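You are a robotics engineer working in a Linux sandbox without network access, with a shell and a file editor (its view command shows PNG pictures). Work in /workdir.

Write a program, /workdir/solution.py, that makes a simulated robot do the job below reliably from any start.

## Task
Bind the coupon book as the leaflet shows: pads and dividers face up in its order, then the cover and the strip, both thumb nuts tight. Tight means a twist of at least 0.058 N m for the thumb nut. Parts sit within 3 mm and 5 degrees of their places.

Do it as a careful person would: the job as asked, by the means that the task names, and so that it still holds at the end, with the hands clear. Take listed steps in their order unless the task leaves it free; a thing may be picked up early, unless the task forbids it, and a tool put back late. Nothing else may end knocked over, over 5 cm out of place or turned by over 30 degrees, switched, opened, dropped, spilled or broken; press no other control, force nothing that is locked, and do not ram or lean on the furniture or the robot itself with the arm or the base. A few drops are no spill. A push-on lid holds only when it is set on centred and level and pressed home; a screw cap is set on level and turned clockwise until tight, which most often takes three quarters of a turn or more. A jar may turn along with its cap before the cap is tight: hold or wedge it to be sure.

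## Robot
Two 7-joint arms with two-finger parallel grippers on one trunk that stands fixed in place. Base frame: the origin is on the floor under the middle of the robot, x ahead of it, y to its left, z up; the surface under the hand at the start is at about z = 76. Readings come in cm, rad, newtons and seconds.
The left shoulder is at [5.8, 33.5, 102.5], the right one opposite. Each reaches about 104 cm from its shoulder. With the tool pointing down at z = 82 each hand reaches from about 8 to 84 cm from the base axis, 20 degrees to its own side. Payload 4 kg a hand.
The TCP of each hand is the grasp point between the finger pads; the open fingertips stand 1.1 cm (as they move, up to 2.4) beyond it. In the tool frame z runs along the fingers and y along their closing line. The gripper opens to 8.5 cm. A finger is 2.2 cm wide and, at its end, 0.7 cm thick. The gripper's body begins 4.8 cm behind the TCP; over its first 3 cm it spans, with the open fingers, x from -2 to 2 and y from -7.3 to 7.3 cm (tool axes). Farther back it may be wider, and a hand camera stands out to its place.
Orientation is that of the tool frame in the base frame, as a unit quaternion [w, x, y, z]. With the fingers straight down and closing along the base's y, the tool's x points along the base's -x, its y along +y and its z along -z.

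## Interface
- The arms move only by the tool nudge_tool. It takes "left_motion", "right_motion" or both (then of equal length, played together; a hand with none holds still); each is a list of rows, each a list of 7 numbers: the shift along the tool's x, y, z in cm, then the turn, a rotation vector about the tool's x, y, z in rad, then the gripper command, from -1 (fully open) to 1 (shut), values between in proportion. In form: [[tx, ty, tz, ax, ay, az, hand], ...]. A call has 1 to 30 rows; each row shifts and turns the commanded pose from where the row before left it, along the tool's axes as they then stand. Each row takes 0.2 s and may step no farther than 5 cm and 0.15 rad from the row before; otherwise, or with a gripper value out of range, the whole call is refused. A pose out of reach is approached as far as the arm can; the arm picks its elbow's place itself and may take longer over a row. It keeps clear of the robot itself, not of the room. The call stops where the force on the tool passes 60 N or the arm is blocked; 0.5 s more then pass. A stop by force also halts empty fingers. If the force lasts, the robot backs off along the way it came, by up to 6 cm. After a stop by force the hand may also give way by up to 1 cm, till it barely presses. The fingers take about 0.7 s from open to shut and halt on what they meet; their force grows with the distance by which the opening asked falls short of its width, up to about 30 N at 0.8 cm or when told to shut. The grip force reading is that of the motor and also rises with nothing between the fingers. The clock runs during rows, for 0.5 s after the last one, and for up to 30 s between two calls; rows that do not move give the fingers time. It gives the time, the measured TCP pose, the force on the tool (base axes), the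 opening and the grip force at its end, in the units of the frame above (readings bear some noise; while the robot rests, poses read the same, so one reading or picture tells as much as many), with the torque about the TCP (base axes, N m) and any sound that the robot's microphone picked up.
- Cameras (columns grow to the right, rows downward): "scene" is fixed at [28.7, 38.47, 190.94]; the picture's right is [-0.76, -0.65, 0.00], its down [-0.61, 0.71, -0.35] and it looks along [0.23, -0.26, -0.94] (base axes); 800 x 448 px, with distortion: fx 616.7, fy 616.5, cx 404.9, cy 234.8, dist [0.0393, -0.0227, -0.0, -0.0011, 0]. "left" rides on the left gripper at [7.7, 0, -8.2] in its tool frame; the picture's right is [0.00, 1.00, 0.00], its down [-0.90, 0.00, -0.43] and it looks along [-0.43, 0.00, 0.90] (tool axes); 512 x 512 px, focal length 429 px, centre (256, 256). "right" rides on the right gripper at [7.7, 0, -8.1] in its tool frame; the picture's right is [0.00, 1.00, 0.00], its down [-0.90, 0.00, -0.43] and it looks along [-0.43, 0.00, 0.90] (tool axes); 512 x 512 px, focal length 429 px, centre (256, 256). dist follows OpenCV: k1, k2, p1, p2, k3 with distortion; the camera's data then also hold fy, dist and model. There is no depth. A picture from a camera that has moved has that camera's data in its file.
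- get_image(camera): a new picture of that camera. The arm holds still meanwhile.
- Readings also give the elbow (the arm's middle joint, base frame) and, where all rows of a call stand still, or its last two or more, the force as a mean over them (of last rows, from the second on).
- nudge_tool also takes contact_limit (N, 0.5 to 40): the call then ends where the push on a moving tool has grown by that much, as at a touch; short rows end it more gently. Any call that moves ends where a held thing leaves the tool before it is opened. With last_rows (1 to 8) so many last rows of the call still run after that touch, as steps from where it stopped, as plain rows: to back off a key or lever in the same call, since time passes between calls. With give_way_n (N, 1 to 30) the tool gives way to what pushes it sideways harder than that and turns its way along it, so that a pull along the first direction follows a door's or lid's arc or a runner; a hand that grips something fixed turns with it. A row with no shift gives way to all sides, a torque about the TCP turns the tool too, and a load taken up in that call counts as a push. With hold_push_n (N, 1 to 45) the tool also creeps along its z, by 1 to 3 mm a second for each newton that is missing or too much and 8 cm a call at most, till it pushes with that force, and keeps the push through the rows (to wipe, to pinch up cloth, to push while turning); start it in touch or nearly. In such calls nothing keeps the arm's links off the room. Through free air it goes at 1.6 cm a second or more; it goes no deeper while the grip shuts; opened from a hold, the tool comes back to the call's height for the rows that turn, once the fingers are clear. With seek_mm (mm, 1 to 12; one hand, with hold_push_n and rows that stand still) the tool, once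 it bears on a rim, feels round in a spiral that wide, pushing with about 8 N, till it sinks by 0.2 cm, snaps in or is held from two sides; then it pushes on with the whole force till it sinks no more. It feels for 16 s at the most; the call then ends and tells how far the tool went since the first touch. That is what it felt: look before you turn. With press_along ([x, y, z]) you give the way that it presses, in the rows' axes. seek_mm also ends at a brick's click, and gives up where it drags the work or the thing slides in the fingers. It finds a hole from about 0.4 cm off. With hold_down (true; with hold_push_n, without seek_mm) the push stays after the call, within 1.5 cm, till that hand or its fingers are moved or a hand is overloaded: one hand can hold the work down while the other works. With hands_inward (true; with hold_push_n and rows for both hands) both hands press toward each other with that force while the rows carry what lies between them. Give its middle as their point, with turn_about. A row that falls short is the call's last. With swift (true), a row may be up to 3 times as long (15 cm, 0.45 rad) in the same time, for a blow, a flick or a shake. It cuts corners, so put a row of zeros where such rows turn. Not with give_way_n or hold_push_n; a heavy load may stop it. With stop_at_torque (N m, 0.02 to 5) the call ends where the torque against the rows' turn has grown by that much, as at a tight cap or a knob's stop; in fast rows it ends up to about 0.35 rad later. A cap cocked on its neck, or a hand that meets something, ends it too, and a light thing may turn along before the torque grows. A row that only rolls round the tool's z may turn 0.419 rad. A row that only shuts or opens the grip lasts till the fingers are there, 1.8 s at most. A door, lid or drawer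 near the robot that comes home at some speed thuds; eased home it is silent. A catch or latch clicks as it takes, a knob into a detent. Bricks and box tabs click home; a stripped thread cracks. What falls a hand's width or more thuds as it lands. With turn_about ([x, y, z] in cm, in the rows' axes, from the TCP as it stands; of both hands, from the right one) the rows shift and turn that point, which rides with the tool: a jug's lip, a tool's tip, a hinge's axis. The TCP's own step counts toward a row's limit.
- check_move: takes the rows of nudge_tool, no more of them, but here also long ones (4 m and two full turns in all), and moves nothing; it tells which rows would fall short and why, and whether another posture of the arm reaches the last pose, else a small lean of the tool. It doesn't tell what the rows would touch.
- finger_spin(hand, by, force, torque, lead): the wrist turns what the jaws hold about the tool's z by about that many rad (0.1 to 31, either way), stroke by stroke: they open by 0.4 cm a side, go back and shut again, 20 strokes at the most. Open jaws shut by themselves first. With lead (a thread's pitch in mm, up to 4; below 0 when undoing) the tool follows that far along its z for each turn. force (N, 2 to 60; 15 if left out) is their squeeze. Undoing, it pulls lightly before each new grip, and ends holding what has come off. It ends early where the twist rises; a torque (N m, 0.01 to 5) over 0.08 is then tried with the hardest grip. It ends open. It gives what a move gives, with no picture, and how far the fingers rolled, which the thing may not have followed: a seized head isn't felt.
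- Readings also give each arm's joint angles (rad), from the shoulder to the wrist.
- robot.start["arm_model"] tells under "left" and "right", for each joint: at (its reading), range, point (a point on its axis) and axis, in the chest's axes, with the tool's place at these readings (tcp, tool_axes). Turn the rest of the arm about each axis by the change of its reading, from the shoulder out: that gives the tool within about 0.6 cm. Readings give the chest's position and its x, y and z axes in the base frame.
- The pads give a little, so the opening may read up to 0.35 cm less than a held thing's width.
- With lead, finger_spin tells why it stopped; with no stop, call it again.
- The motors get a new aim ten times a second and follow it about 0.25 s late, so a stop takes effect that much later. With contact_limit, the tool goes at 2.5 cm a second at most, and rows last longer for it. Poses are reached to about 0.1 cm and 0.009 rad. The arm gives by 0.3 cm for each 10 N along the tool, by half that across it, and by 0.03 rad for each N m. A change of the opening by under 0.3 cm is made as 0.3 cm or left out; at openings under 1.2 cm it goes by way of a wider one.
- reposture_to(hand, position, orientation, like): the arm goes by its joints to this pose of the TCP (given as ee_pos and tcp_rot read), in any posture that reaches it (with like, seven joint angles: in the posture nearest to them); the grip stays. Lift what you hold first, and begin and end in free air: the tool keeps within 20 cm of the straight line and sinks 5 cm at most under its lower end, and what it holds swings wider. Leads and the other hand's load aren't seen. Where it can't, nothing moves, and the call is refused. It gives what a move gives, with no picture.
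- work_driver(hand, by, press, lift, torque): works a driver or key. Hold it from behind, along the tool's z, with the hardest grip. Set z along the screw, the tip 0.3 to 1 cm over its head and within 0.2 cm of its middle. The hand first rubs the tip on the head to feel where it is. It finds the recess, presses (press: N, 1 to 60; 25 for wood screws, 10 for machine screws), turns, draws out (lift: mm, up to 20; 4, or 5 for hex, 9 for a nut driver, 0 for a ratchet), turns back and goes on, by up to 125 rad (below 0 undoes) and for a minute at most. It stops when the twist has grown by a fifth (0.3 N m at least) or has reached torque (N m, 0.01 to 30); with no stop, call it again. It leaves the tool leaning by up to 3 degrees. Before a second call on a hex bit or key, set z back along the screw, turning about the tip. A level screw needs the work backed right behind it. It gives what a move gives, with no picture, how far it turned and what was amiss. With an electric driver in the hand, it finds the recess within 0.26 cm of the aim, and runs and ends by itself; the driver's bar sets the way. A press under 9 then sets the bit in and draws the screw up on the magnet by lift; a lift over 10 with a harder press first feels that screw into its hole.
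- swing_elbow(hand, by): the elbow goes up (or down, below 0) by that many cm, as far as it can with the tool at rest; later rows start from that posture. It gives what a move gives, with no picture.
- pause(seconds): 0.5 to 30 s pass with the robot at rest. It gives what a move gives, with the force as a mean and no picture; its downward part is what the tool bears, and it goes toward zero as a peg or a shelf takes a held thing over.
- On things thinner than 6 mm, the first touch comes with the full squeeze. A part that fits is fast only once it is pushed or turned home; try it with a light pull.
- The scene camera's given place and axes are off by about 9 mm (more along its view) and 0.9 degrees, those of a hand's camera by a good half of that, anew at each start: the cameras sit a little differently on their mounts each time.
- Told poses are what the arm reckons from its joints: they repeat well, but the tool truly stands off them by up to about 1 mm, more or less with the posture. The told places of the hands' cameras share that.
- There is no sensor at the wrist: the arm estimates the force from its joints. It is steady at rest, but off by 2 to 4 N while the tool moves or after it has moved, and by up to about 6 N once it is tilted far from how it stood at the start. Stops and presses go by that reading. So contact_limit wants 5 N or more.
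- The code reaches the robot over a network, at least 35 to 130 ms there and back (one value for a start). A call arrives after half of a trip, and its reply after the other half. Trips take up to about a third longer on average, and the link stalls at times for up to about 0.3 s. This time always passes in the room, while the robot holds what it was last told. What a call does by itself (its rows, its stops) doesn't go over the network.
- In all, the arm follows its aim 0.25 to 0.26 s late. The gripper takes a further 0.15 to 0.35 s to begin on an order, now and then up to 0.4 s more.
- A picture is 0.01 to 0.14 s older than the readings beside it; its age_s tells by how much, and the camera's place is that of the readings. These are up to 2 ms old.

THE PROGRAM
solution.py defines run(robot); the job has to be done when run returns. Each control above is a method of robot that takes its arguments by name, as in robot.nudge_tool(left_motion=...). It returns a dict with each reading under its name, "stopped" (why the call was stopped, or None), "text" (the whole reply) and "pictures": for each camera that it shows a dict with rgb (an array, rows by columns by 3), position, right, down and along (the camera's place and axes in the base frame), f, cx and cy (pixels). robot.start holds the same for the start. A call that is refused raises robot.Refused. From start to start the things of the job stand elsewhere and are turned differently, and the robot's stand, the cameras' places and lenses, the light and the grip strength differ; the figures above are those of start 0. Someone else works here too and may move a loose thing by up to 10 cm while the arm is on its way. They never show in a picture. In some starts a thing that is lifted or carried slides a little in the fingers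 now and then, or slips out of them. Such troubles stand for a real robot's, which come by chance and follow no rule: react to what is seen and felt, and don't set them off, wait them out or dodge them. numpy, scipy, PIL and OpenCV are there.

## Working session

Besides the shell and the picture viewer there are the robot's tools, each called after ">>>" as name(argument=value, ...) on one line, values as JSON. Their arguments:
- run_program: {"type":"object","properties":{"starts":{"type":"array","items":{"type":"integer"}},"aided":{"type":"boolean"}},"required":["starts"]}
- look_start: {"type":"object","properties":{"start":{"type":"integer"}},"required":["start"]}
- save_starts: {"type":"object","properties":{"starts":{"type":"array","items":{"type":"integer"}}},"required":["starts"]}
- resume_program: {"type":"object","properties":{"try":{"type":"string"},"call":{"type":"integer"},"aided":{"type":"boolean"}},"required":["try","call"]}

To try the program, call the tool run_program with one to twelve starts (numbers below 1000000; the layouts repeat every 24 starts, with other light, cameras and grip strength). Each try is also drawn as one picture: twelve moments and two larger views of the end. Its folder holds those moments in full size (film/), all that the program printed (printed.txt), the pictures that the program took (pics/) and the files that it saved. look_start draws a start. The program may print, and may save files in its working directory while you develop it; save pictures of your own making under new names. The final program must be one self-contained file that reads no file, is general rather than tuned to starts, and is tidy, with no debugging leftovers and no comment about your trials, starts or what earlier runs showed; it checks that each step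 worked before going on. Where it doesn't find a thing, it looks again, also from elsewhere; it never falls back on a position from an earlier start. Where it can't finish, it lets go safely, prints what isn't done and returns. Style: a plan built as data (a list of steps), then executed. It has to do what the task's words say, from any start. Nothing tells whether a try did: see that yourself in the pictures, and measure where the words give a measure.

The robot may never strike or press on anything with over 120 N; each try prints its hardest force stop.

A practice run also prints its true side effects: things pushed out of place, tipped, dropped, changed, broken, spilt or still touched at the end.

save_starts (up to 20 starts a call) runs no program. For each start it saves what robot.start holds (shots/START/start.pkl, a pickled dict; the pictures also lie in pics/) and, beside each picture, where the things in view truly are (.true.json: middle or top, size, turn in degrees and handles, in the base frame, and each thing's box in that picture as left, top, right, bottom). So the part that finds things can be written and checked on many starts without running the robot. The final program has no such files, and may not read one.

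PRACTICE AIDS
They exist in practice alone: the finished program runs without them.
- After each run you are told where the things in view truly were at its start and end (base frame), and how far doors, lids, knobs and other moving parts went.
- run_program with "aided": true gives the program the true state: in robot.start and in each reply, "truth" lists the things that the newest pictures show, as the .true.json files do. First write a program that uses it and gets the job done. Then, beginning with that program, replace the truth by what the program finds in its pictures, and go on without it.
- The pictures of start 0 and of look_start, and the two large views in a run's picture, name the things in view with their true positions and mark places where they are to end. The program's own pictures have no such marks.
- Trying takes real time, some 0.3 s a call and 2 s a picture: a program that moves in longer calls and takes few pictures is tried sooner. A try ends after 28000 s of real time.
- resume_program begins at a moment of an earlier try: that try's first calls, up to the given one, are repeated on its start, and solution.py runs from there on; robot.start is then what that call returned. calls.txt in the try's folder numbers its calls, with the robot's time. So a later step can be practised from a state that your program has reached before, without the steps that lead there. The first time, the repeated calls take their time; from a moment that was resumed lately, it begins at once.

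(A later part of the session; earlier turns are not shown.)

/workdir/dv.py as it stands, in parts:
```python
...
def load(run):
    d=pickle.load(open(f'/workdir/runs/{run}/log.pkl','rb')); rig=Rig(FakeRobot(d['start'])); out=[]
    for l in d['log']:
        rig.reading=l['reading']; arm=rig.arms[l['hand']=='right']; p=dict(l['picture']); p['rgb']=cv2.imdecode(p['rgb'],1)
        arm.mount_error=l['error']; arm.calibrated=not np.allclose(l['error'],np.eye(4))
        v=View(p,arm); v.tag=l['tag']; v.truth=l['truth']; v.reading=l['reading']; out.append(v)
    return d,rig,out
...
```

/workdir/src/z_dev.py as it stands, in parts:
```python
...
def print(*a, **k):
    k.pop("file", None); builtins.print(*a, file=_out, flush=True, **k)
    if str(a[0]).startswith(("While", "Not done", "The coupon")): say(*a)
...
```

```bash
cd /workdir && cat src/d_desk.py src/e_scout.py
```

```text
# ---------------------------------------------------------------- the desk

def box(frame, low, high):
    low, high = np.array(low, float), np.array(high, float)
    return frame @ shift(*(low + high) / 2), (high - low) / 2


def part_box(part, placed, height=None):
    return box(placed, (-part.length / 2, -part.width / 2, 0),
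               (part.length / 2 + part.tab, part.width / 2, height or part.thick))


def nut_box(placed):
    return box(placed, (-NUT_RADIUS, -NUT_RADIUS, 0), (NUT_RADIUS, NUT_RADIUS, NUT_HEIGHT))


def distances(points, boxes):
    """Each point's distance from the nearest box; below zero inside one."""
    frames, halves = (np.array(column) for column in zip(*boxes))
    beyond = np.abs(frames[:, :3, :3].transpose(0, 2, 1) @ (points.T - frames[:, :3, 3:])) - halves[..., None]
    return (np.sqrt((np.maximum(beyond, 0) ** 2).sum(1)) + np.minimum(beyond.max(1), 0)).min(0)


class Desk:
    """Where the things are, as last seen."""

    def __init__(self):
        self.board = None
        self.places = {}
        self.rails = []
        self.nuts = []
        self.stacked = []
        self.nuts_on = {}
        self.lost_nut = None
        self.astray = set()

    @property
    def book(self):
        return self.places[BACK]

    def seat(self, part):
        """Where the next layer is to lie."""
        return self.book @ shift(0, BACK.hole_y - part.hole_y, stack_height(self.stacked))

    def shape(self, part):
        return book_shape(self.stacked, list(self.nuts_on.items())) if part is BACK else part_shape(part)

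    def face(self, part):
        """The card that shows from above where a part lies, and its height over the part's underside."""
        cards = [card for card in self.stacked if card is not STRIP]
        if part is not BACK or not cards:
            return part, 0.0
        return replace(COVER, spine=BRASS) if STRIP in self.stacked else cards[-1], stack_height(cards[:-1])

    def is_seated(self, part):
        error = invert(self.seat(part)) @ self.places[part]
        return np.abs(error[:2, 3]).max() < 0.3 and error[2, 3] < 0.35 and slope(error) < 4.5 and abs(heading(error)) < 3

    def is_threaded(self, part):
        """Whether both of the part's holes lie round the posts."""
        off = np.array([apply(invert(self.post(side, 0)) @ self.places[part], (side * HOLE_X, part.hole_y, 0)) for side in SIDES])
        return np.abs(off[:, :2]).max() < 0.35 and off[:, 2].max() < POST_HEIGHT - 0.1

    def owner(self, point, margin=0.0):
        """The part that lies under this point, if any."""
        for part, placed in self.places.items():
            x, y, _ = apply(invert(placed), point)
            if abs(x - part.tab / 2) < (part.length + part.tab) / 2 + margin and abs(y) < part.width / 2 + margin:
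                return part
        return None

    def forget_nut(self, nut):
        self.nuts, self.lost_nut = [other for other in self.nuts if other is not nut], nut

    def post(self, side, height):
        """The frame on a post's axis at this height over the board."""
        return self.book @ shift(side * HOLE_X, BACK.hole_y, height)

    def backdrop(self):
        """The room behind the board that the leaflet, leaning back, the round basket and the gift box take up."""
        edge = self.board @ shift(0, BOARD_WIDTH / 2)
        return [box(edge @ shift(0, 0.4) @ turn("x", -24.5), (-70, 0, -1), (70, 12, 29.5)),
                box(edge, (-70, 1.7, 0), (-32, 30, 8.4)), box(edge, (-32, 2.7, 0), (-27, 30, 8.4)),
                box(edge, (29.4, 2.3, 0), (70, 30, 11.9))]

    def book_boxes(self):
        """Boxes around the stack, the posts with the gap between them, and the nuts on them."""
        tab, reach = max([0] + [part.tab for part in self.stacked]), HOLE_X + POST_RADIUS
        return [part_box(replace(BACK, tab=tab), self.book, stack_height(self.stacked)),
                box(self.post(0, 0), (-reach, -POST_RADIUS, 0), (reach, POST_RADIUS, POST_HEIGHT)),
                *[nut_box(self.post(side, height)) for side, height in self.nuts_on.items()]]

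    def obstacles(self, but=None):
        """Boxes around all that stands on the desk, but for one part or nut."""
        rail = np.array([RAIL_WIDTH, BOARD_WIDTH, 0]) / 2
        return (self.backdrop() + (self.book_boxes() if BACK in self.places else [])
                + [box(frame, -rail, rail + RAIL_HEIGHT * UP) for frame in self.rails]
                + [part_box(part, placed) for part, placed in self.places.items() if part is not BACK and part is not but]
                + [nut_box(nut) for nut in self.nuts if nut is not but])


# ---------------------------------------------------------------- moving about

def clearance(tools, points, boxes):
    """For each pose of the tool, the room between its points and the boxes or the board."""
    spots = [apply(tool, points) for tool in tools]
    return np.array([min(distances(spot, boxes).min(), spot[:, 2].min() - BOARD_TOP) for spot in spots])


class Pilot:
    """Takes the hands through free air."""

    def __init__(self, rig, desk):
        self.rig, self.desk = rig, desk

    def route(self, arm, goal, lift, stride):
        """A way to the goal that rises by lift first and comes down at the end."""
        start, change = arm.aim, arm.yaw_change(goal)
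        if not lift:
            return [arm.within_reach(tool) for tool in between(start, goal, change, stride, 7)[:-1]] + [goal]
        height = min(max(start[2, 3], goal[2, 3]), min(start[2, 3], goal[2, 3]) + 8) + lift
        rises = [max(height - end[2, 3], 0) for end in (start, goal)]
        away = -0.2 * self.desk.board[:3, 1] if self.desk.board is not None else 0
        top, over = (shift(*rise * (UP + away)) @ end for rise, end in zip(rises, (start, goal)))
        tools = (between(start, top, None, stride, 7) + [top] + between(top, over, change, stride, 7) + [over]
                 + between(over, goal, None, stride, 7))
        return [arm.within_reach(tool) for tool in tools[:-1]] + [goal]

    def is_clear(self, arm, tools, opening):
        if self.desk.board is None:
            return True
        points = np.vstack([hand_points(opening), hand_points(arm.read("width")), arm.load])
        tools = [arm.aim] + tools
        room = clearance(tools, points, self.desk.obstacles())
        travelled = np.cumsum([0] + [gap(a, b)[0] for a, b in zip(tools, tools[1:])])
        needed = np.minimum(room[0] + 0.15 * travelled, room[-1] + 0.15 * (travelled[-1] - travelled))
        return (room >= np.minimum(needed - 0.25, 1.2)).all()

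    def travel(self, arm, goal, opening):
        """Follows the lowest clear route that the arm can; tells whether there was one."""
        for lift in (0, 3, 7, 13):
            tools = self.route(arm, goal, lift, 3.0 if len(arm.load) else 4.0)
            if self.is_clear(arm, self.route(arm, goal, lift, 1.5), opening) and arm.can_follow(tools):
                if arm.follow(tools, opening):
                    return True
                if self.rig.reading["stopped"]:
                    raise Trouble(f"the {arm.name} hand was stopped on its way: {self.rig.reading['stopped']}")
        return False

    def go(self, arm, goal, opening=None, alone=True):
        """Brings the hand to the goal, the other one out of its way first; tells whether it got there."""
        opening = arm.opening if opening is None else opening
        if alone:
            self.rest(self.rig.other(arm))
        if self.travel(arm, goal, opening):
            return True
        return not len(arm.load) and self.unwind(arm) and self.travel(arm, goal, opening)

    def unwind(self, arm):
        """Takes the arm back from the desk and into its plainest posture."""
        home = arm.resting_pose()
        if not self.travel(arm, home, arm.opening):
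            for share in (1, 0.7, 0.4):
                if self.travel(arm, shift(*share * (home[:3, 3] - arm.aim[:3, 3])) @ arm.aim, arm.opening):
                    break
            else:
                return False
        return arm.reposture(home)

    def rest(self, arm):
        if not (arm.is_resting() or self.travel(arm, arm.resting_pose(), arm.opening) or self.unwind(arm)):
            raise Trouble(f"the {arm.name} hand can't get out of the way")

    def viewpoints(self, arm, target, distance, yaw, tilt):
        """Poses from which the camera looks at the target, the nearest to the wished yaw and tilt first."""
        to_shoulder = unit(np.cross(UP, arm.shoulder - target))
        options = sorted(product((0, 7, 14, 21, 28, 36, 44, -8, -16, -24), (0, -25, 25, -50, 50, -90, 90, 180)),
                         key=lambda option: abs(option[0]) + 0.5 * abs(option[1]))
        for lean, spin in options:
            tool = twist(np.r_[target, np.radians(lean) * to_shoulder]) @ turn("z", yaw + spin) @ FLIP @ turn("y", tilt)
            tool = tool @ shift(*-apply(arm.mount, (0, 0, distance)))
            if arm.reaches(tool, 1.5) and (self.desk.board is None or clearance(
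                    [tool], hand_points(FULL_OPENING), self.desk.obstacles())[0] > 2):
                yield tool

    def look(self, arm):
        view = arm.look()
        if self.desk.board is not None:
            view.balance(self.desk.board)
        return view

    def look_at(self, arm, target, distance, yaw, tilt=0, alone=True):
        """A view of the target from the side yaw; a tilt of 25 degrees brings the camera straight above it."""
        for tool, _ in zip(self.viewpoints(arm, np.asarray(target, float), distance, yaw, tilt), range(3)):
            if self.go(arm, tool, FULL_OPENING, alone):
                return self.look(arm)
        raise Trouble(f"the {arm.name} hand can't get a view of the place")


# ---------------------------------------------------------------- looking for things

class Scout:
    """Finds the board, the parts and the nuts, and keeps the desk up to date."""

    SWEEP = (-29, -13, 3, 19, 35)
    CALIBRATION = [(9, -3, 28, 75, 18), (0, 0, 19, 90, 0), (-3, -4, 22, 25, 0), (0, 0, 22, -45, 0), (2, 3, 19, 45, 12)]

    def __init__(self, rig, desk, pilot):
        self.rig, self.desk, self.pilot = rig, desk, pilot

    def find_board(self):
        pictures = self.rig.robot.start["pictures"]
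        views = [View(pictures["scene"])] + [View(pictures[arm.name], arm) for arm in self.rig.arms]
        for look_again in (False, True):
            if look_again:
                views = [self.pilot.look_at(arm, arm.shoulder * (0, side, 0) + (45, 0, BOARD_TOP), 48, 0)
                         for arm in self.rig.arms for side in (0.3, 1.3)]
                self.pilot.rest(self.rig.arms[1])
                views.append(View(self.rig.robot.get_image(camera="scene")["pictures"]["scene"]))
            top = shift(50, 0, BOARD_TOP + RAIL_HEIGHT + 0.4)
            self.desk.board = board_around([card for view in views for card in holed_cards(view, top, 100, 200)], views)
            if self.desk.board is not None:
                return
        raise Trouble("the board is nowhere to be seen")

    def watcher(self, targets):
        """The arm that has these places nearest, of those with a calibrated camera if there are any."""
        return min(self.rig.arms, key=lambda arm: (not arm.calibrated, np.linalg.norm(targets - arm.shoulder, axis=-1).max()))

    def sweep(self, spin=0):
        """Views from above, from one end of the board to the other."""
        board = self.desk.board
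        targets = apply(board, [(x, 0, 0) for x in self.SWEEP])
        return [self.pilot.look_at(self.watcher(targets), target, 35, heading(board) + 180 + spin, 25) for target in targets]

    def survey(self):
        desk = self.desk
        views = self.sweep()
        desk.board = find_board(views, desk.board, (6, 6), 0.25)[0]
        self.sort_cards(views, DEPTH_GUESSES)
        if len(desk.places) < 4:
            raise Trouble("too few of the parts are in sight")
        self.calibrate(views[0].arm, views)
        self.sort_cards(views, (0,))
        self.straighten_board(views)
        for part in PARTS:
            if not self.settle(part, views) and not self.recognise(part, views, self.levels(RAIL_HEIGHT), ON_BOARD):
                self.search(part)
        self.note_rails()
        desk.nuts = self.nuts_in(views)

    def sort_cards(self, views, depths):
        """Finds all that has a pad's outline and tells the cards apart by their colours."""
        sample_card, groups = LAYERS[0], []
        for view, depth in product(views, depths):
            plane = self.desk.board @ shift(z=RAIL_HEIGHT + 0.4 + depth)
            for rough in find_rectangles(view, plane, BOARD_LENGTH + 8, BOARD_WIDTH + 8, sample_card, range(0, 180, 4))[:9]:
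                found = fit(lambda eye: rim(sample_card, eye), rough, [view], FLAT, NARROW)
                if found.good(0.8, 0.75):
                    near = [group for group in groups if gap(group[0][0], found.pose)[0] < 3]
                    (near[0].append if near else lambda sighting: groups.append([sighting]))((found.pose, view))
        self.desk.places = {}
        options = [[[card_pose(card, (placed, placed @ turn("z", 180)), view) for placed, view in group]
                    for group in groups] for card in CARDS]
        costs = np.array([[np.mean([cost for cost, _ in sightings]) for sightings in row] for row in options])
        for row, column in zip(*linear_sum_assignment(np.minimum(costs, 0.5).reshape(len(CARDS), -1))):
            if costs[row, column] < 0.5:
                self.desk.places[CARDS[row]] = min(options[row][column], key=lambda option: option[0])[1]

    def straighten_board(self, views):
        edge = Part("board", BOARD_LENGTH, BOARD_WIDTH, 0.0, None)
        headings = [wrap(2 * (heading(placed) - heading(self.desk.board))) / 2 for placed in self.desk.places.values()]
        rough = find_board(views, self.desk.board @ turn("z", np.clip(np.median(headings), -4, 4)), (2, 2), 0.2)[0]
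        self.desk.board = fit(lambda eye: rim(edge, eye), rough, views, (1, 1, 0.01, 1e-4, 1e-4, 0.01), NARROW).pose

    def note_rails(self):
        """A pair of rails runs across the board under each column of raised parts."""
        board, columns = self.desk.board, []
        for placed in self.desk.places.values():
            x, _, z = apply(invert(board), placed[:3, 3])
            if z > RAIL_HEIGHT / 2 and all(abs(x - other) > RAIL_GAUGE for other in columns):
                columns.append(x)
        self.desk.rails = [board @ shift(x + side * RAIL_GAUGE / 2) for x in columns for side in (-1, 1)]

    def spot(self, part, placed, views, radius, leeway):
        """The part's fit in these views, if it lies within radius of this place."""
        shape = self.desk.shape(part)
        sight = [judge(shape, placed, [view]).in_sight for view in views]
        if max(sight) < 0.5:
            return None
        rough = likely_places(part, views[np.argmax(sight)], placed, (radius, radius), (-3, 0, 3), 0.15)
        views = [view for view, share in zip(views, sight) if share > 0.3]
        best = surest([fit(shape, start, views, leeway, NARROW) for start in [placed] + [pair[0] for pair in rough[:3]]])
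        return best if best.good(0.62) and gap(best.pose, placed)[0] < radius else None

    def settle(self, part, views):
        """Puts a part that was seen roughly on the board or on the rails, whichever fits; tells whether one does."""
        rough = self.desk.places.pop(part, None)
        fits = [self.spot(part, shift(z=BOARD_TOP + height - rough[2, 3]) @ level(rough), views, 2.5, ON_BOARD)
                for height in (0, RAIL_HEIGHT) if rough is not None]
        if any(fits):
            self.desk.places[part] = holes_to_the_back(part, surest(fits).pose, views)
        return any(fits)

    def calibrate(self, arm, views=()):
        """Finds how the hand's camera really sits, from views of the same parts from several sides."""
        desk = self.desk
        middle = desk.places.get(BACK, desk.board)
        middle = desk.board @ shift(*apply(invert(desk.board), middle[:3, 3]))
        ahead = bearing(middle[:3, 3] - arm.shoulder)
        views = [*views] + [self.pilot.look_at(arm, apply(middle, (x, y, 0)), distance, ahead + spin, tilt)
                            for x, y, distance, spin, tilt in self.CALIBRATION]
        self.adjust(arm, views, 2.5, DEPTH_GUESSES, 0.6)
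        for part in list(desk.places):
            rough = desk.places[part]
            if not self.rig.other(arm).calibrated and not self.settle(part, views):
                desk.places[part] = rough
        self.adjust(arm, views, 0.8, (0,), 0.05)
        arm.calibrated = True

    def adjust(self, arm, views, radius, depths, height_leeway):
        """Fits the camera's mount and the parts' places to all views at once."""
        desk = self.desk
        fits = [(part, view, surest(self.spot(part, shift(z=depth) @ placed, [view], radius, FLAT) for depth in depths))
                for view in views for part, placed in desk.places.items()]
        matches = [(part, Match(view, desk.shape(part), found.pose, 0)) for part, view, found in fits if found and found.good(0.7)]
        if len({id(match.view) for _, match in matches}) < 4:
            raise Trouble(f"the {arm.name} camera sees too little to be calibrated")
        parts = list(dict.fromkeys(part for part, _ in matches))
        heights = {part: shift(z=nearest_rest(desk.places[part][2, 3]) - desk.places[part][2, 3]) for part in parts}

        def places(x):
            return {part: heights[part] @ desk.places[part] @ twist(six) for part, six in zip(parts, x[6:].reshape(-1, 6))}

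        def misses(x):
            placed, mount = places(x), arm.mount @ twist(x[:6])
            return np.concatenate([match.misses(placed[part], match.view.tool @ mount) for part, match in matches])

        leeway = np.r_[MOUNT_LEEWAY, np.tile((2, 2, height_leeway, 1e-4, 1e-4, 0.1), len(parts))]
        x = np.zeros(len(leeway))
        for scale in (30, 8, 2, 1):
            x = gauss_newton(lambda x: misses(x) / scale, x, leeway)
        if np.median(np.abs(misses(x))) > 1.2:
            raise Trouble(f"the {arm.name} camera's views don't agree")
        arm.mount_error = twist(x[:6])
        if not self.rig.other(arm).calibrated:
            desk.places.update(places(x))

    def levels(self, *heights):
        """Planes over the whole board, each with how far a part may lie from its origin and how it may be turned."""
        return [(self.desk.board @ shift(z=height), (BOARD_LENGTH / 2, BOARD_WIDTH / 2 + 4), range(0, 180, 4)) for height in heights]

    def slopes(self, part):
        """The same for the planes in which a part may lean against the book's front or its posts."""
        top, planes = stack_height(self.desk.stacked), []
        for (y, z), angle in product(((-BACK.width / 2, top), (BACK.hole_y, POST_HEIGHT)), (20, 35, 50, 65)):
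            floor = 0 if y < 0 else top
            run = max((z - floor) / np.sin(np.radians(angle)), part.width / 2)
            if run < part.width + 1.5:
                frame = self.desk.book @ shift(0, y, z) @ turn("x", angle) @ shift(0, part.width / 2 - run)
                planes.append((frame, (8, 2), range(-28, 29, 4)))
        return planes

    def recognise(self, part, views, planes, leeway):
        """Finds the part wherever it lies in these views, near one of the planes; tells whether it did."""
        desk, shape, fits = self.desk, self.desk.shape(part), []
        face, rise = desk.face(part)
        for view, (frame, reach, yaws) in product(views, planes):
            for pair in likely_places(face, view, frame @ shift(z=rise), reach, yaws, 0.25)[:10]:
                cost, placed = card_pose(face, pair, view)
                if cost < 0.5:
                    fits.append(fit(shape, placed @ shift(z=-rise), views, leeway, WIDE))
        others = [(other, placed) for other, placed in desk.places.items() if other is not part and other is not BACK]
        rated = []
        for found in (found for found in fits if found.good(0.6, 0.6)):
            shown = found.pose @ shift(z=rise)
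            off = discord(face, shown, views)
            if not any(gap(shown, placed)[0] < 1.5 and discord(other, placed, views) < off for other, placed in others):
                rated.append((found.support - off, found))
        merit, found = max(rated, key=lambda pair: pair[0], default=(0, None))
        if merit > 0.42:
            placed = holes_to_the_back(part, laid_flat(shape, found, views), views)
            desk.places[part] = placed @ turn("z", 180 * (part is STRIP and placed[:3, 1] @ desk.board[:3, 1] < 0))
        return merit > 0.42

    def glances(self, last):
        """Pairs of views from two sides: round the last place of a thing first, then all over the board."""
        board = self.desk.board
        spots = [(*apply(invert(board), last[:3, 3])[:2], 0)] if last is not None else []
        for target in apply(board, spots + [(x, 0, 0) for x in sorted(self.SWEEP, key=abs)]):
            arm = self.watcher(target)
            ahead = bearing(target - arm.shoulder)
            yield [self.pilot.look_at(arm, target, distance, ahead + spin, tilt) for distance, spin, tilt in ((33, 80, 25), (27, 10, 0))]

    def search(self, part):
        desk = self.desk
        top = stack_height(desk.stacked)
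        planes = self.levels(0)
        if part is not BACK:
            planes += self.levels(RAIL_HEIGHT, 1.6, (top + POST_HEIGHT) / 2, top) + self.slopes(part)
        for views in self.glances(desk.places.get(part)):
            if self.recognise(part, views, planes, ON_BOARD if part is BACK else FREE):
                desk.astray.discard(part)
                self.follow_book(views)
                return
        raise Trouble(f"the {part.name} is nowhere to be seen")

    def follow_book(self, views):
        """Fits the book anew; tells whether it is still about where it was."""
        shape, book = self.desk.shape(BACK), self.desk.book

        def fitted(start, reaches):
            placed = fit(shape, start, views, ON_BOARD, reaches).pose
            whole, ends = (judge(edges, placed, views, HOLE_PLAY) for edges in (shape, lambda eye: crosswise(shape(eye))))
            return Fit(placed, min(whole.support, ends.support + 0.1), min(whole.in_sight, ends.in_sight))

        found = fitted(book, NARROW)
        if found.support < 0.8:
            steps = (0, 0.6, -0.6, 1.2, -1.2)
            other = surest([fitted(book @ shift(x, y), WIDE[1:]) for x, y in product(steps, steps)])
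            found = other if other.good(found.support + 0.1, 0.2) else found
        sure = found.good(0.62 if gap(found.pose, book)[0] < 0.3 else 0.78, 0.2)
        if sure:
            self.desk.places[BACK] = found.pose
        return sure

    def nuts_in(self, views):
        """The loose nuts that stand in these views, the surest first."""
        desk, spots, nuts = self.desk, [], []
        for view in views:
            found = find_brass_spots(view, desk.board, BOARD_LENGTH, BOARD_WIDTH)
            spots += [(spot, view) for spot in found if desk.owner(spot[:3, 3], 0.4) is None][:6]
            if STRIP in desk.stacked:
                panel = desk.book @ shift(0, PANEL_Y - 0.3, stack_height(desk.stacked[:-1]))
                found = find_brass_spots(view, panel, PANEL.length + 4, PANEL.width + 4)
                spots += [(spot, view) for spot in found if abs((invert(panel) @ spot)[1, 3]) < PANEL.width / 2][:2]
        wanted = len(SIDES) - len(desk.nuts_on)
        for aside in ((0, 0), (0.6, 0), (-0.6, 0), (0, 0.6), (0, -0.6)):
            fits = [fit(nut_shape, spot @ shift(*aside), [view], UPRIGHT, NARROW) for spot, view in spots]
            fits = [fit(nut_shape, found.pose, views, UPRIGHT, NARROW[1:]) for found in fits if found.good(0.5)]
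            for found in sorted(fits, key=lambda found: -found.support):
                if found.good(0.65) and all(gap(found.pose, nut)[0] > NUT_RADIUS for nut in nuts):
                    nuts.append(found.pose)
            if len(nuts) >= wanted:
                break
        return nuts[:wanted]

    def nut_on_post(self, side, view):
        """The height of the foot of a nut that sits on this post, or None."""
        top = stack_height(self.desk.stacked)
        best = surest(fit(nut_shape, self.desk.post(side, height), [view], ON_POST, NARROW[1:]) for height in (top, NUT_ENTRY))
        height = best.pose[2, 3] - BOARD_TOP
        return height if best.good(0.5, 0.4) and top - 0.3 < height < NUT_ENTRY + 0.25 else None

    def search_nut(self):
        for views in self.glances(self.desk.lost_nut):
            found = self.nuts_in(views)
            if found:
                self.desk.nuts = found + [nut for nut in self.desk.nuts if all(gap(nut, new)[0] > NUT_RADIUS for new in found)]
                return
        raise Trouble("a thumb nut is nowhere to be seen")


def nearest_rest(height):
    """The board's top or the rails', whichever is nearer."""
    return BOARD_TOP + RAIL_HEIGHT * (height > BOARD_TOP + RAIL_HEIGHT / 2)


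def laid_flat(shape, found, views):
    """A fit's pose, flat on the board or the rails if that explains the views about as well."""
    drop = found.pose[2, 3] - nearest_rest(found.pose[2, 3])
    flat = fit(shape, shift(z=-drop) @ level(found.pose), views, ON_BOARD, NARROW)
    return flat.pose if abs(drop) < 0.25 and slope(found.pose) < 8 and flat.support > found.support - 0.1 else found.pose


def card_pose(part, options, view):
    """Of the ways round that the part may lie in an outline, the one that fits best, and how badly it does."""
    def cost(placed):
        evidence = judge(part_shape(part), placed, [view]).support if part is BACK else hole_contrast(part, placed, [view])
        return discord(part, placed, [view]) + 0.2 * (1 - min(evidence, 1))
    return min(((cost(placed), placed) for placed in options), key=lambda option: option[0])
```

```bash
cd /workdir && sed -n '/== setting on the left/,$p' runs/028_start21/dev.txt | cut -c1-260 | head -50
```

```text
== setting on the left thumb nut t 428.7
   grasp left x-0.1 s0 t15 r0 o0.00
   [pic 65 pick_nut t435.1]
   grip 0.70 1.56 24.8 [-0.6, -0.6, 0.4]
   [pic 66 cap t444.1]
   in hand support 0.93 sight 0.65
      change [-0.    0.01 -0.03] [-0.   -0.29 -0.  ]  vs truth [0.01 0.04 0.  ] yaw -11.2 tilt 0.4/0
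   book True support 0.72 sight 0.82 moved [-0.01 -0.01] 0.08  vs truth [-0.06  0.05 -0.  ] yaw 1.0 tilt 0.0/0
   let go at [71.73  6.19 81.38]
   [pic 67 set_nut t453.4]
   book True support 0.80 sight 0.95 moved [ 0.05 -0.  ] 0.24  vs truth [-0.08  0.12 -0.  ] yaw 1.2 tilt 0.0/0
   nut on post 4.874332145239833 support 0.89 sight 1.00 [([71.7, 6.2, 82.2], -60.0, 0), ([60.7, 20.9, 77.2], -88.0, 0), ([67.6, 4.5, 79.3], -133.0, 0)]
   real 108 s
== setting on the right thumb nut t 453.4
   [pic 68 glances t459.5]
   [pic 69 glances t463.9]
   grasp left x0.0 s0 t0 r0 o0.00
   [pic 70 pick_nut t467.6]
   grip 0.70 1.6 24.1 [-0.3, -1.9, 1.0]
   [pic 71 cap t476.7]
   in hand support 0.86 sight 0.67
      change [-0.06  0.02 -0.03] [ 0.    3.51 -0.  ]  vs truth [ 0.1  -8.36  1.91] yaw 108.3 tilt 3.2/0
   book True support 0.97 sight 0.68 moved [0.01 0.  ] -0.31  vs truth [-0.06  0.12 -0.  ] yaw 0.9 tilt 0.0/0
   call nudge_tool left 10 [66.36  0.18 84.58] F [-1.3, 0.1, 2.2] w 1.6 24.0 q [ 0.6  1.1  0.2  0.7 -0.1  1.4 -1.3] t 482.2 stopped in row 10 (left hand): the force on the tool changed by as much as was asked; the  []
   [pic 72 cap t484.4]
   in hand support 0.87 sight 0.68
      change [ 0.02 -0.01  0.03] [ 0.   10.32 -0.  ]  vs truth [ 2.35 -7.4   1.97] yaw 109.9 tilt 10.6/11
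   book False support 0.20 sight 0.73 moved [0. 0.] -0.00  vs truth [-0.71  2.31 -0.  ] yaw 2.9 tilt 0.0/11
While setting on the right thumb nut: the book is not where it was.
   fell short left (np.float64(1.2229037913630998), np.float64(0.9633051129984624)) [ 0.6  0.8  0.3  1.4 -0.   0.9 -1.4]
   fell short left (np.float64(1.2998954664370561), np.float64(0.424720915992614)) [ 0.6  0.8  0.4  1.4 -0.   0.9 -1.4]
   fell short left (np.float64(1.0636839883428078), np.float64(0.544580957737742)) [ 0.6  0.8  0.4  1.4 -0.   0.9 -1.4]
   fell short left (np.float64(3.0697577992884284), np.float64(0.357701361613955)) [ 0.6  0.9  0.4  1.5 -0.   0.8 -1.4]
   call nudge_tool left 1 [60.04 20.51 79.2 ] F [-1.4, 0.8, 2.3] w 3.04 0.0 q [ 0.6  0.9  0.4  1.5 -0.   0.8 -1.4] t 496.7 stopped in row 1 (left hand): the force on the tool passed its limit at 60 N (the readings []
   let go at [60.27 21.09 76.52]
the load can't be brought to the book
   [pic 73 glances t501.5]
   [pic 74 glances t505.1]
   recognise back cover False False
   [pic 75 glances t509.6]
   [pic 76 glances t513.2]
   recognise back cover False False
   [pic 77 glances t518.0]
   [pic 78 glances t521.8]
   recognise back cover False False
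   [pic 79 glances t531.3]
   [pic 80 glances t534.9]
   recognise back cover False False
   [pic 81 glances t544.9]
   [pic 82 glances t549.5]
```

```bash
cd /workdir && cat pv.py | head -30; python pv.py 3 1.0 028_start21:70,71,72 && ls runs/028_start21 && sed -n '/^ *2[89][0-9]/p;/^ *3[01][0-9]/p' runs/028_start21/calls.txt | cut -c1-160 | head -5
```

```text
import pickle,sys,cv2,numpy as np
# pv.py cols scale run:idx,idx ...
c=int(sys.argv[1]); s=float(sys.argv[2]); ims=[]
for a in sys.argv[3:]:
    r,ix=a.split(':'); log=pickle.load(open(f'/workdir/runs/{r}/log.pkl','rb'))['log']
    for i in map(int,ix.split(',')):
        im=cv2.resize(cv2.imdecode(log[i]['picture']['rgb'],1)[:,:,::-1],None,fx=s,fy=s,interpolation=cv2.INTER_AREA if s<1 else cv2.INTER_CUBIC); cv2.putText(im,f"{r[4:]} {i} {log[i]['tag'].split(':')[-1]}",(3,14),0,.5,(0,255,0),1); ims.append(im)
while len(ims)%c: ims.append(ims[0]*0)
cv2.imwrite('/workdir/tmp/a.png',np.vstack([np.hstack(ims[i:i+c]) for i in range(0,len(ims),c)]))
calls.txt
dev.txt
film
film.png
log.pkl
pics
printed.txt
solution.py
280 424.5 s get_image
281 425.3 s nudge_tool
282 426.5 s nudge_tool
283 428.7 s nudge_tool
284 428.8 s get_image
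```

View /workdir/tmp/a.png

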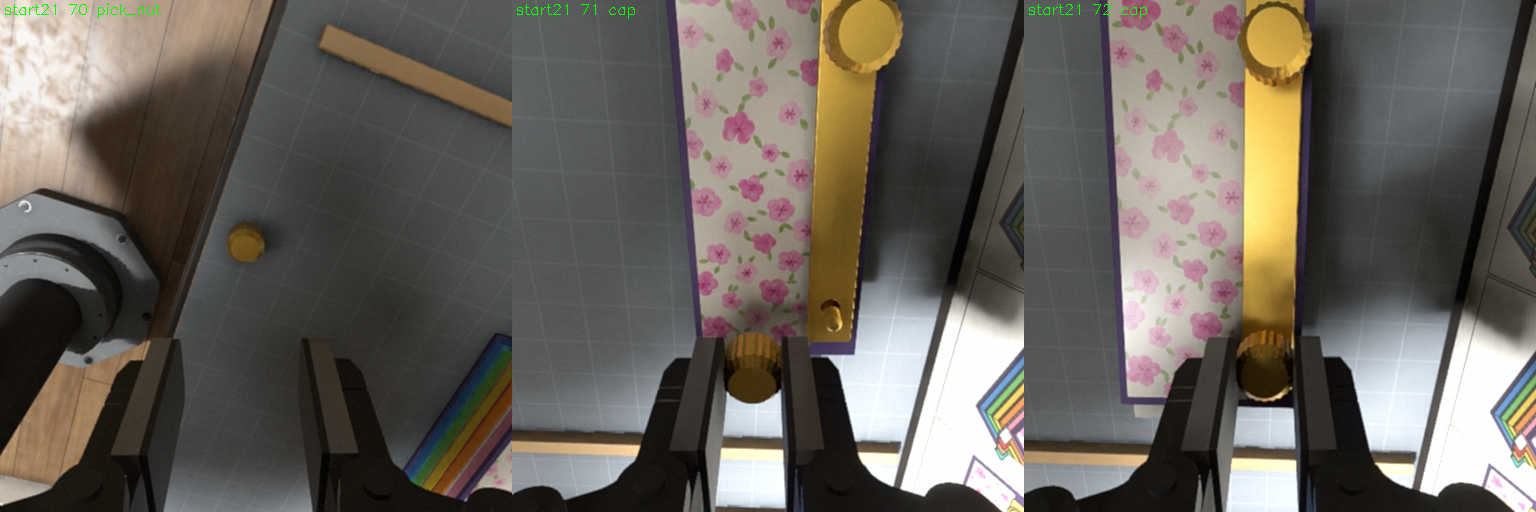

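```bash
cd /workdir && for s in 8 16; do echo "--- $s"; sed -n '/== tightening the left/,$p' runs/028_start$s/dev.txt | cut -c1-230 | head -24; done; echo; grep -h -B1 "let go at" runs/02[78]*/dev.txt | grep -v "^--" | awk '/call nudge/{c=$0} /let go/{print $0, (c!=""?"STOP":""); c=""}' | sed 's/.*\[//; s/\]//' | awk '{print $3, $4}' | sort | uniq -c | tr '\n' ';'
```

```text
--- 8
== tightening the left thumb nut t 413.0
   [pic 65 bring_hands t424.9]
   book True support 0.90 sight 0.96 moved [-0.04 -0.05] 0.08  vs truth [ 0.   -0.06 -0.  ] yaw -0.2 tilt 0.0/0
   pressed right [43.6, 34.43, 82.37] [-1.7, -6.1, 18.4]
   [pic 66 tighten t432.4]
   book True support 0.81 sight 0.96 moved [-0.07 -0.  ] 0.20  vs truth [-0.07 -0.06 -0.  ] yaw -0.0 tilt 0.0/0
   stroke -83 [46.54, 45.5, 83.75] [-1.   1.  -1.3  1.9  1.1  1.2  0.5] nut 4.96 25.5 M -0.18 17.9 [43.66, 34.55, 82.36] t 441.0 real 1960
   fell short right (np.float64(1.6206788701035146), np.float64(1.4933674966046144)) [ 0.9  1.1  0.2  1.5 -2.   0.8  0.9]
   real 425 s
   [pic 67 perform t455.1]
   after [([46.8, 37.4, 82.2], -65.0, 0), ([46.6, 45.4, 82.2], -55.0, 0), ([44.9, 41.4, 79.3], -89.0, 0)]
== tightening the right thumb nut t 455.1
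   call nudge_tool left 13 [46.76 37.21 89.41] F [-0.3, 0.8, -0.1] w 3.08 0.1 q [-2.7 -0.5 -2.3  1.8 -0.4  1.   0.5] t 465.1 stopped in row 13 (right hand): the arm was blocked (forearm on the other arm); the comman []
While tightening the right thumb nut: the left hand was stopped on its way: stopped in row 13 (right hand): the arm was blocked (forearm on the other arm); the commanded pose is now the measured one.
   fell short right (np.float64(1.8394900473713136), np.float64(1.8268044445188165)) [ 1.5  1.2  0.3  1.  -2.  -0.6  2.8]
   call nudge_tool left 13 [46.61 37.28 89.63] F [1.1, 0.5, -0.1] w 3.04 0.0 q [-2.7 -0.5 -2.3  1.8 -0.5  1.   0.5] t 475.1 stopped in row 13 (right hand): the arm was blocked (forearm on the other arm); the comman []
While tightening the right thumb nut: the left hand was stopped on its way: stopped in row 13 (right hand): the arm was blocked (forearm on the other arm); the commanded pose is now the measured one.
   fell short right (np.float64(1.856199578592397), np.float64(2.420933809677256)) [ 1.5  1.2  0.4  1.  -1.9 -0.5  2.8]
   call nudge_tool left 13 [46.57 37.11 89.51] F [0.3, 1.3, -0.8] w 3.08 0.1 q [-2.7 -0.5 -2.3  1.8 -0.5  1.   0.5] t 484.8 stopped in row 13 (right hand): the arm was blocked (forearm on the other arm); the comman []
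While tightening the right thumb nut: the left hand was stopped on its way: stopped in row 13 (right hand): the arm was blocked (forearm on the other arm); the commanded pose is now the measured one.
   fell short right (np.float64(1.6025763248427187), np.float64(1.6367031312676616)) [ 1.5  1.2  0.3  1.  -1.9 -0.6  2.8]
   call nudge_tool left 13 [46.72 37.21 89.5 ] F [1.2, -1.4, 0.6] w 3.08 0.0 q [-2.7 -0.6 -2.3  1.8 -0.5  1.   0.5] t 494.5 stopped in row 13 (right hand): the arm was blocked (forearm on the other arm); the comman []
While tightening the right thumb nut: the left hand was stopped on its way: stopped in row 13 (right hand): the arm was blocked (forearm on the other arm); the commanded pose is now the measured one.
   real 194 s
--- 16
== tightening the left thumb nut t 423.2
   [pic 65 bring_hands t436.7]
   book True support 0.89 sight 0.95 moved [0.01 0.01] 0.27  vs truth [-0.   -0.01 -0.  ] yaw 0.0 tilt 0.0/0
   pressed right [42.92, 34.57, 82.44] [-2.1, -7.7, 18.2]
   [pic 66 tighten t444.9]
   book True support 0.69 sight 0.98 moved [-0.06  0.07] 0.23  vs truth [-0.07  0.06 -0.  ] yaw 0.3 tilt 0.0/0
   stroke -84 [46.25, 45.48, 83.75] [-1.   0.9 -1.1  1.9  0.9  1.1  0.6] nut 4.96 19.4 M 0.0 17.5 [43.02, 34.7, 82.44] t 455.1 real 2161
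   fell short right (np.float64(1.483576759052253), np.float64(1.1280403513848263)) [ 0.8  1.1  0.1  1.5 -2.   0.8  0.9]
   real 463 s
   [pic 67 perform t467.5]
   after [([46.3, 45.4, 82.2], 102.0, 0), ([46.5, 37.4, 82.2], -41.0, 0), ([44.6, 41.4, 79.3], -89.0, 0)]
== tightening the right thumb nut t 467.5
   call nudge_tool left 13 [42.66 40.95 90.29] F [-2.6, 8.5, -2.6] w 3.24 2.0 q [-0.8  0.6 -1.   1.8  0.7  1.2 -0.6] t 478.5 stopped in row 13 (left hand): the arm was blocked (hand on the other arm); the commanded  []
While tightening the right thumb nut: the left hand was stopped on its way: stopped in row 13 (left hand): the arm was blocked (hand on the other arm); the commanded pose is now the measured one.
   fell short right (np.float64(1.0508092119885506), np.float64(1.805006325310329)) [ 1.5  1.2  0.4  1.1 -2.  -0.5  2.8]
   fell short right (np.float64(1.0466868649599725), np.float64(0.2798230763367528)) [ 1.6  1.1  0.5  1.2 -1.9 -0.5  2.7]
   call nudge_tool left 13 [42.54 40.76 90.59] F [-2.1, 8.6, -1.2] w 3.28 2.6 q [-0.8  0.6 -1.   1.8  0.7  1.2 -0.6] t 490.4 stopped in row 13 (left hand): the arm was blocked (hand on the other arm); the commanded  []
While tightening the right thumb nut: the left hand was stopped on its way: stopped in row 13 (left hand): the arm was blocked (hand on the other arm); the commanded pose is now the measured one.
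   fell short right (np.float64(1.0029456615390406), np.float64(1.6357793194863952)) [ 1.5  1.2  0.5  1.1 -2.  -0.5  2.7]
   fell short right (np.float64(0.9702692696212637), np.float64(0.2696373998477475)) [ 1.6  1.1  0.5  1.3 -2.  -0.5  2.7]
   call nudge_tool left 13 [42.75 40.78 90.82] F [-1.9, 8.6, -1.3] w 3.28 3.1 q [-0.8  0.6 -1.   1.8  0.6  1.2 -0.6] t 502.4 stopped in row 13 (left hand): the arm was blocked (hand on the other arm); the commanded  []
While tightening the right thumb nut: the left hand was stopped on its way: stopped in row 13 (left hand): the arm was blocked (hand on the other arm); the commanded pose is now the measured one.
   fell short right (np.float64(1.0243534546239392), np.float64(2.0012266844047026)) [ 1.6  1.2  0.5  1.1 -2.  -0.4  2.7]
   fell short right (np.float64(0.8702253563628752), np.float64(0.27001323761104135)) [ 1.7  1.1  0.5  1.3 -1.9 -0.5  2.7]

      1 76.52 STOP;      1 77.31 ;      1 80.85 ;      1 81. ;      1 81.06 ;      1 81.09 ;      2 81.14 ;      1 81.17 ;      1 81.23 ;      3 81.25 ;      3 81.26 ;      2 81.28 ;      1 81.31 ;      2 81.32 ;      1 81.33 ;      2 81.35 ;      2 81.36 ;      1 81.37 ;      4 81.38 ;      3 81.39 ;      1 81.4 ;      1 81.42 ;      2 81.43 ;      1 81.49 ;      1 81.51 ;      1 81.51 STOP;      1 81.52 ;      1 81.53 STOP;      2 81.55 ;      1 81.56 STOP;      2 81.58 STOP;      1 81.59 ;      2 81.59 STOP;      1 81.6 STOP;      1 81.61 STOP;      1 81.62 ;      1 81.62 STOP;      2 81.63 STOP;      1 81.65 ;      2 81.77 STOP;      1 81.78 STOP;      1 81.84 STOP;      1 83.53 ;      1 83.65 ;      1 86.5 ;
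```

```bash
cd /workdir && for s in 17 19; do echo "--- $s"; sed -n '/== setting on the left/,$p' runs/028_start$s/dev.txt | cut -c1-230 | head -32; done; echo "--- 23"; sed -n '/== setting on the left/,/== setting on the right/p' runs/028_start23/dev.txt | cut -c1-230
```

```text
--- 17
== setting on the left thumb nut t 436.5
   grasp left x0.0 s0 t0 r0 o0.00
   [pic 62 pick_nut t442.3]
   grip 0.70 1.58 25.3 [1.7, -2.1, -1.2]
   call nudge_tool left 7 [37.42 38.07 86.45] F [0.7, 0.6, -1.6] w 0.76 0.1 q [-0.1  0.3  0.1  2.2 -0.   0.6  1.3] t 449.7 stopped in row 7 (left hand): the held thing left the tool; the commanded pose is now the  []
While setting on the left thumb nut: the thumb nut has left the fingers.
   let go at [37.43 38.06 83.65]
   [pic 63 glances t459.3]
   [pic 64 glances t463.1]
   [pic 65 glances t467.4]
   [pic 66 glances t471.2]
   [pic 67 glances t476.7]
   [pic 68 glances t480.5]
   grasp left x-0.5 s0 t0 r0 o0.00
   [pic 69 pick_nut t483.9]
   [pic 70 glances t488.4]
   [pic 71 glances t492.3]
   [pic 72 glances t496.6]
   [pic 73 glances t500.5]
   [pic 74 glances t506.0]
   [pic 75 glances t509.8]
   grasp left x-0.5 s0 t0 r0 o0.00
   [pic 76 pick_nut t513.3]
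   [pic 77 glances t517.7]
   [pic 78 glances t521.6]
   [pic 79 glances t525.9]
   [pic 80 glances t529.7]
   [pic 81 glances t535.2]
   [pic 82 glances t539.0]
   grasp left x-0.5 s0 t0 r0 o0.00
   [pic 83 pick_nut t542.8]
   [pic 84 glances t547.2]
--- 19
== setting on the left thumb nut t 361.1
   grasp left x-0.1 s0 t15 r0 o0.00
   [pic 59 pick_nut t367.2]
   grip 0.70 1.6 25.5 [-1.6, -1.1, 1.9]
   call nudge_tool left 4 [70.08  8.49 86.45] F [0.0, 0.0, 2.3] w 0.6 0.1 q [ 0.   1.  -0.6  0.9  0.3  1.1  0.9] t 375.8 stopped in row 4 (left hand): the held thing left the tool; the commanded pose is now the  []
While setting on the left thumb nut: the thumb nut has left the fingers.
   let go at [70.24  7.88 83.53]
   grasp left x-0.1 s0 t15 r0 o0.00
   [pic 60 pick_nut t382.1]
   grip 0.70 1.6 25.4 [-0.7, -1.8, 0.6]
   [pic 61 cap t390.6]
   in hand support 0.92 sight 0.66
      change [ 0.    0.03 -0.  ] [-0.01 -0.72 -0.  ]  vs truth [ 0.28 -0.08  2.83] yaw 57.9 tilt 0.6/0
   book True support 0.87 sight 0.86 moved [-0.02  0.04] 0.21  vs truth [-0.23  0.02  0.  ] yaw -0.3 tilt 0.0/0
   let go at [71.99  6.08 81.43]
   [pic 62 set_nut t398.0]
   book True support 0.89 sight 0.96 moved [-0.02 -0.02] 0.21  vs truth [-0.11  0.    0.  ] yaw -0.1 tilt 0.0/0
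   nut on post 5.079530744936662 support 0.83 sight 0.96 [([70.6, 8.0, 81.4], -133.0, 0), ([71.9, 6.0, 82.2], -90.0, 0), ([67.8, 4.5, 79.3], -135.0, 0)]
   real 145 s
== setting on the right thumb nut t 398.0
   [pic 63 glances t403.6]
   [pic 64 glances t407.2]
While setting on the right thumb nut: neither hand can get at the thumb nut.
   [pic 65 glances t411.6]
   [pic 66 glances t415.2]
While setting on the right thumb nut: neither hand can get at the thumb nut.
   [pic 67 glances t419.6]
   [pic 68 glances t423.4]
While setting on the right thumb nut: neither hand can get at the thumb nut.
   [pic 69 glances t427.6]
   [pic 70 glances t431.1]
While setting on the right thumb nut: neither hand can get at the thumb nut.
--- 23
== setting on the left thumb nut t 472.4
   grasp left x0.0 s0 t0 r0 o0.00
   [pic 72 pick_nut t478.7]
While setting on the left thumb nut: the fingers missed the thumb nut.
   grasp left x0.0 s0 t0 r0 o0.00
   [pic 73 pick_nut t488.6]
   grip 0.70 1.6 31.5 [0.0, -1.0, 1.2]
   [pic 74 cap t497.2]
   in hand support 0.94 sight 0.68
      change [-0.05 -0.02 -0.03] [ 0.01  1.52 -0.  ]  vs truth [ 0.01 -0.08  0.  ] yaw 42.3 tilt 1.3/0
   book True support 0.96 sight 0.64 moved [0.06 0.  ] 0.11  vs truth [ 0.11  0.07 -0.  ] yaw 0.4 tilt 0.0/0
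   call nudge_tool left 10 [68.13  2.7  84.4 ] F [0.9, 0.0, 3.2] w 1.6 30.9 q [ 0.3  1.2 -0.7  0.6  0.6  1.4  1.2] t 502.1 stopped in row 10 (left hand): the force on the tool changed by as much as was asked; the  []
   let go at [68.11  2.68 81.61]
   [pic 75 set_nut t504.4]
   book True support 0.80 sight 0.95 moved [-0.09  0.02] -0.24  vs truth [ 0.02  0.09 -0.  ] yaw 0.1 tilt 0.0/0
   nut on post 4.931541964690723 support 0.89 sight 1.00 [([53.5, 7.5, 77.2], 158.0, 0), ([68.1, 2.7, 82.2], -147.0, 0), ([64.0, 1.2, 79.3], -135.0, 0)]
   real 159 s
== setting on the right thumb nut t 504.4
```

```bash
cd /workdir && python pv.py 3 1.0 028_start17:63,64,69 028_start19:62,63,64 && python - <<'E'
import pickle
for r,ix in (('028_start17',(62,63,69,76)),('028_start23',(71,72,73))):
    log=pickle.load(open(f'runs/{r}/log.pkl','rb'))['log']
    for i in ix:
        st=pickle.loads(log[i]['state'])
        print(r,i,[(t['centre'],t['tilt']) for t in log[i]['truth'] if 'nut' in t['name']], [n[:3,3].round(2) for n in st['nuts']], log[i]['reading']['left_ee_pos'])
E
```

```text
028_start17 62 [([37.4, 38.1, 77.2], 0), ([28.6, 5.7, 77.2], 0)] [] [37.48, 38.04, 87.31]
028_start17 63 [([40.3, 39.5, 77.2], 180), ([28.6, 5.7, 77.2], 0)] [] [37.48, 34.82, 98.98]
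028_start17 69 [([40.3, 39.5, 77.2], 180), ([28.6, 5.7, 77.2], 0)] [] [39.76, 39.26, 87.25]
028_start17 76 [([40.3, 39.5, 77.2], 180), ([28.6, 5.7, 77.2], 0)] [] [39.8, 39.21, 87.33]
028_start23 71 [([57.0, 14.4, 77.2], 0), ([51.5, 0.6, 77.2], 0)] [array([56.96, 14.4 , 76.65]), array([51.4 ,  0.54, 76.66])] [61.46, -3.17, 90.61]
028_start23 72 [([57.0, 14.4, 77.2], 0), ([51.5, 0.6, 77.2], 0)] [array([51.4 ,  0.54, 76.66])] [57.01, 14.45, 87.43]
028_start23 73 [([53.5, 7.5, 77.2], 0), ([51.5, 0.6, 77.2], 0)] [] [51.46, 0.46, 87.39]
```

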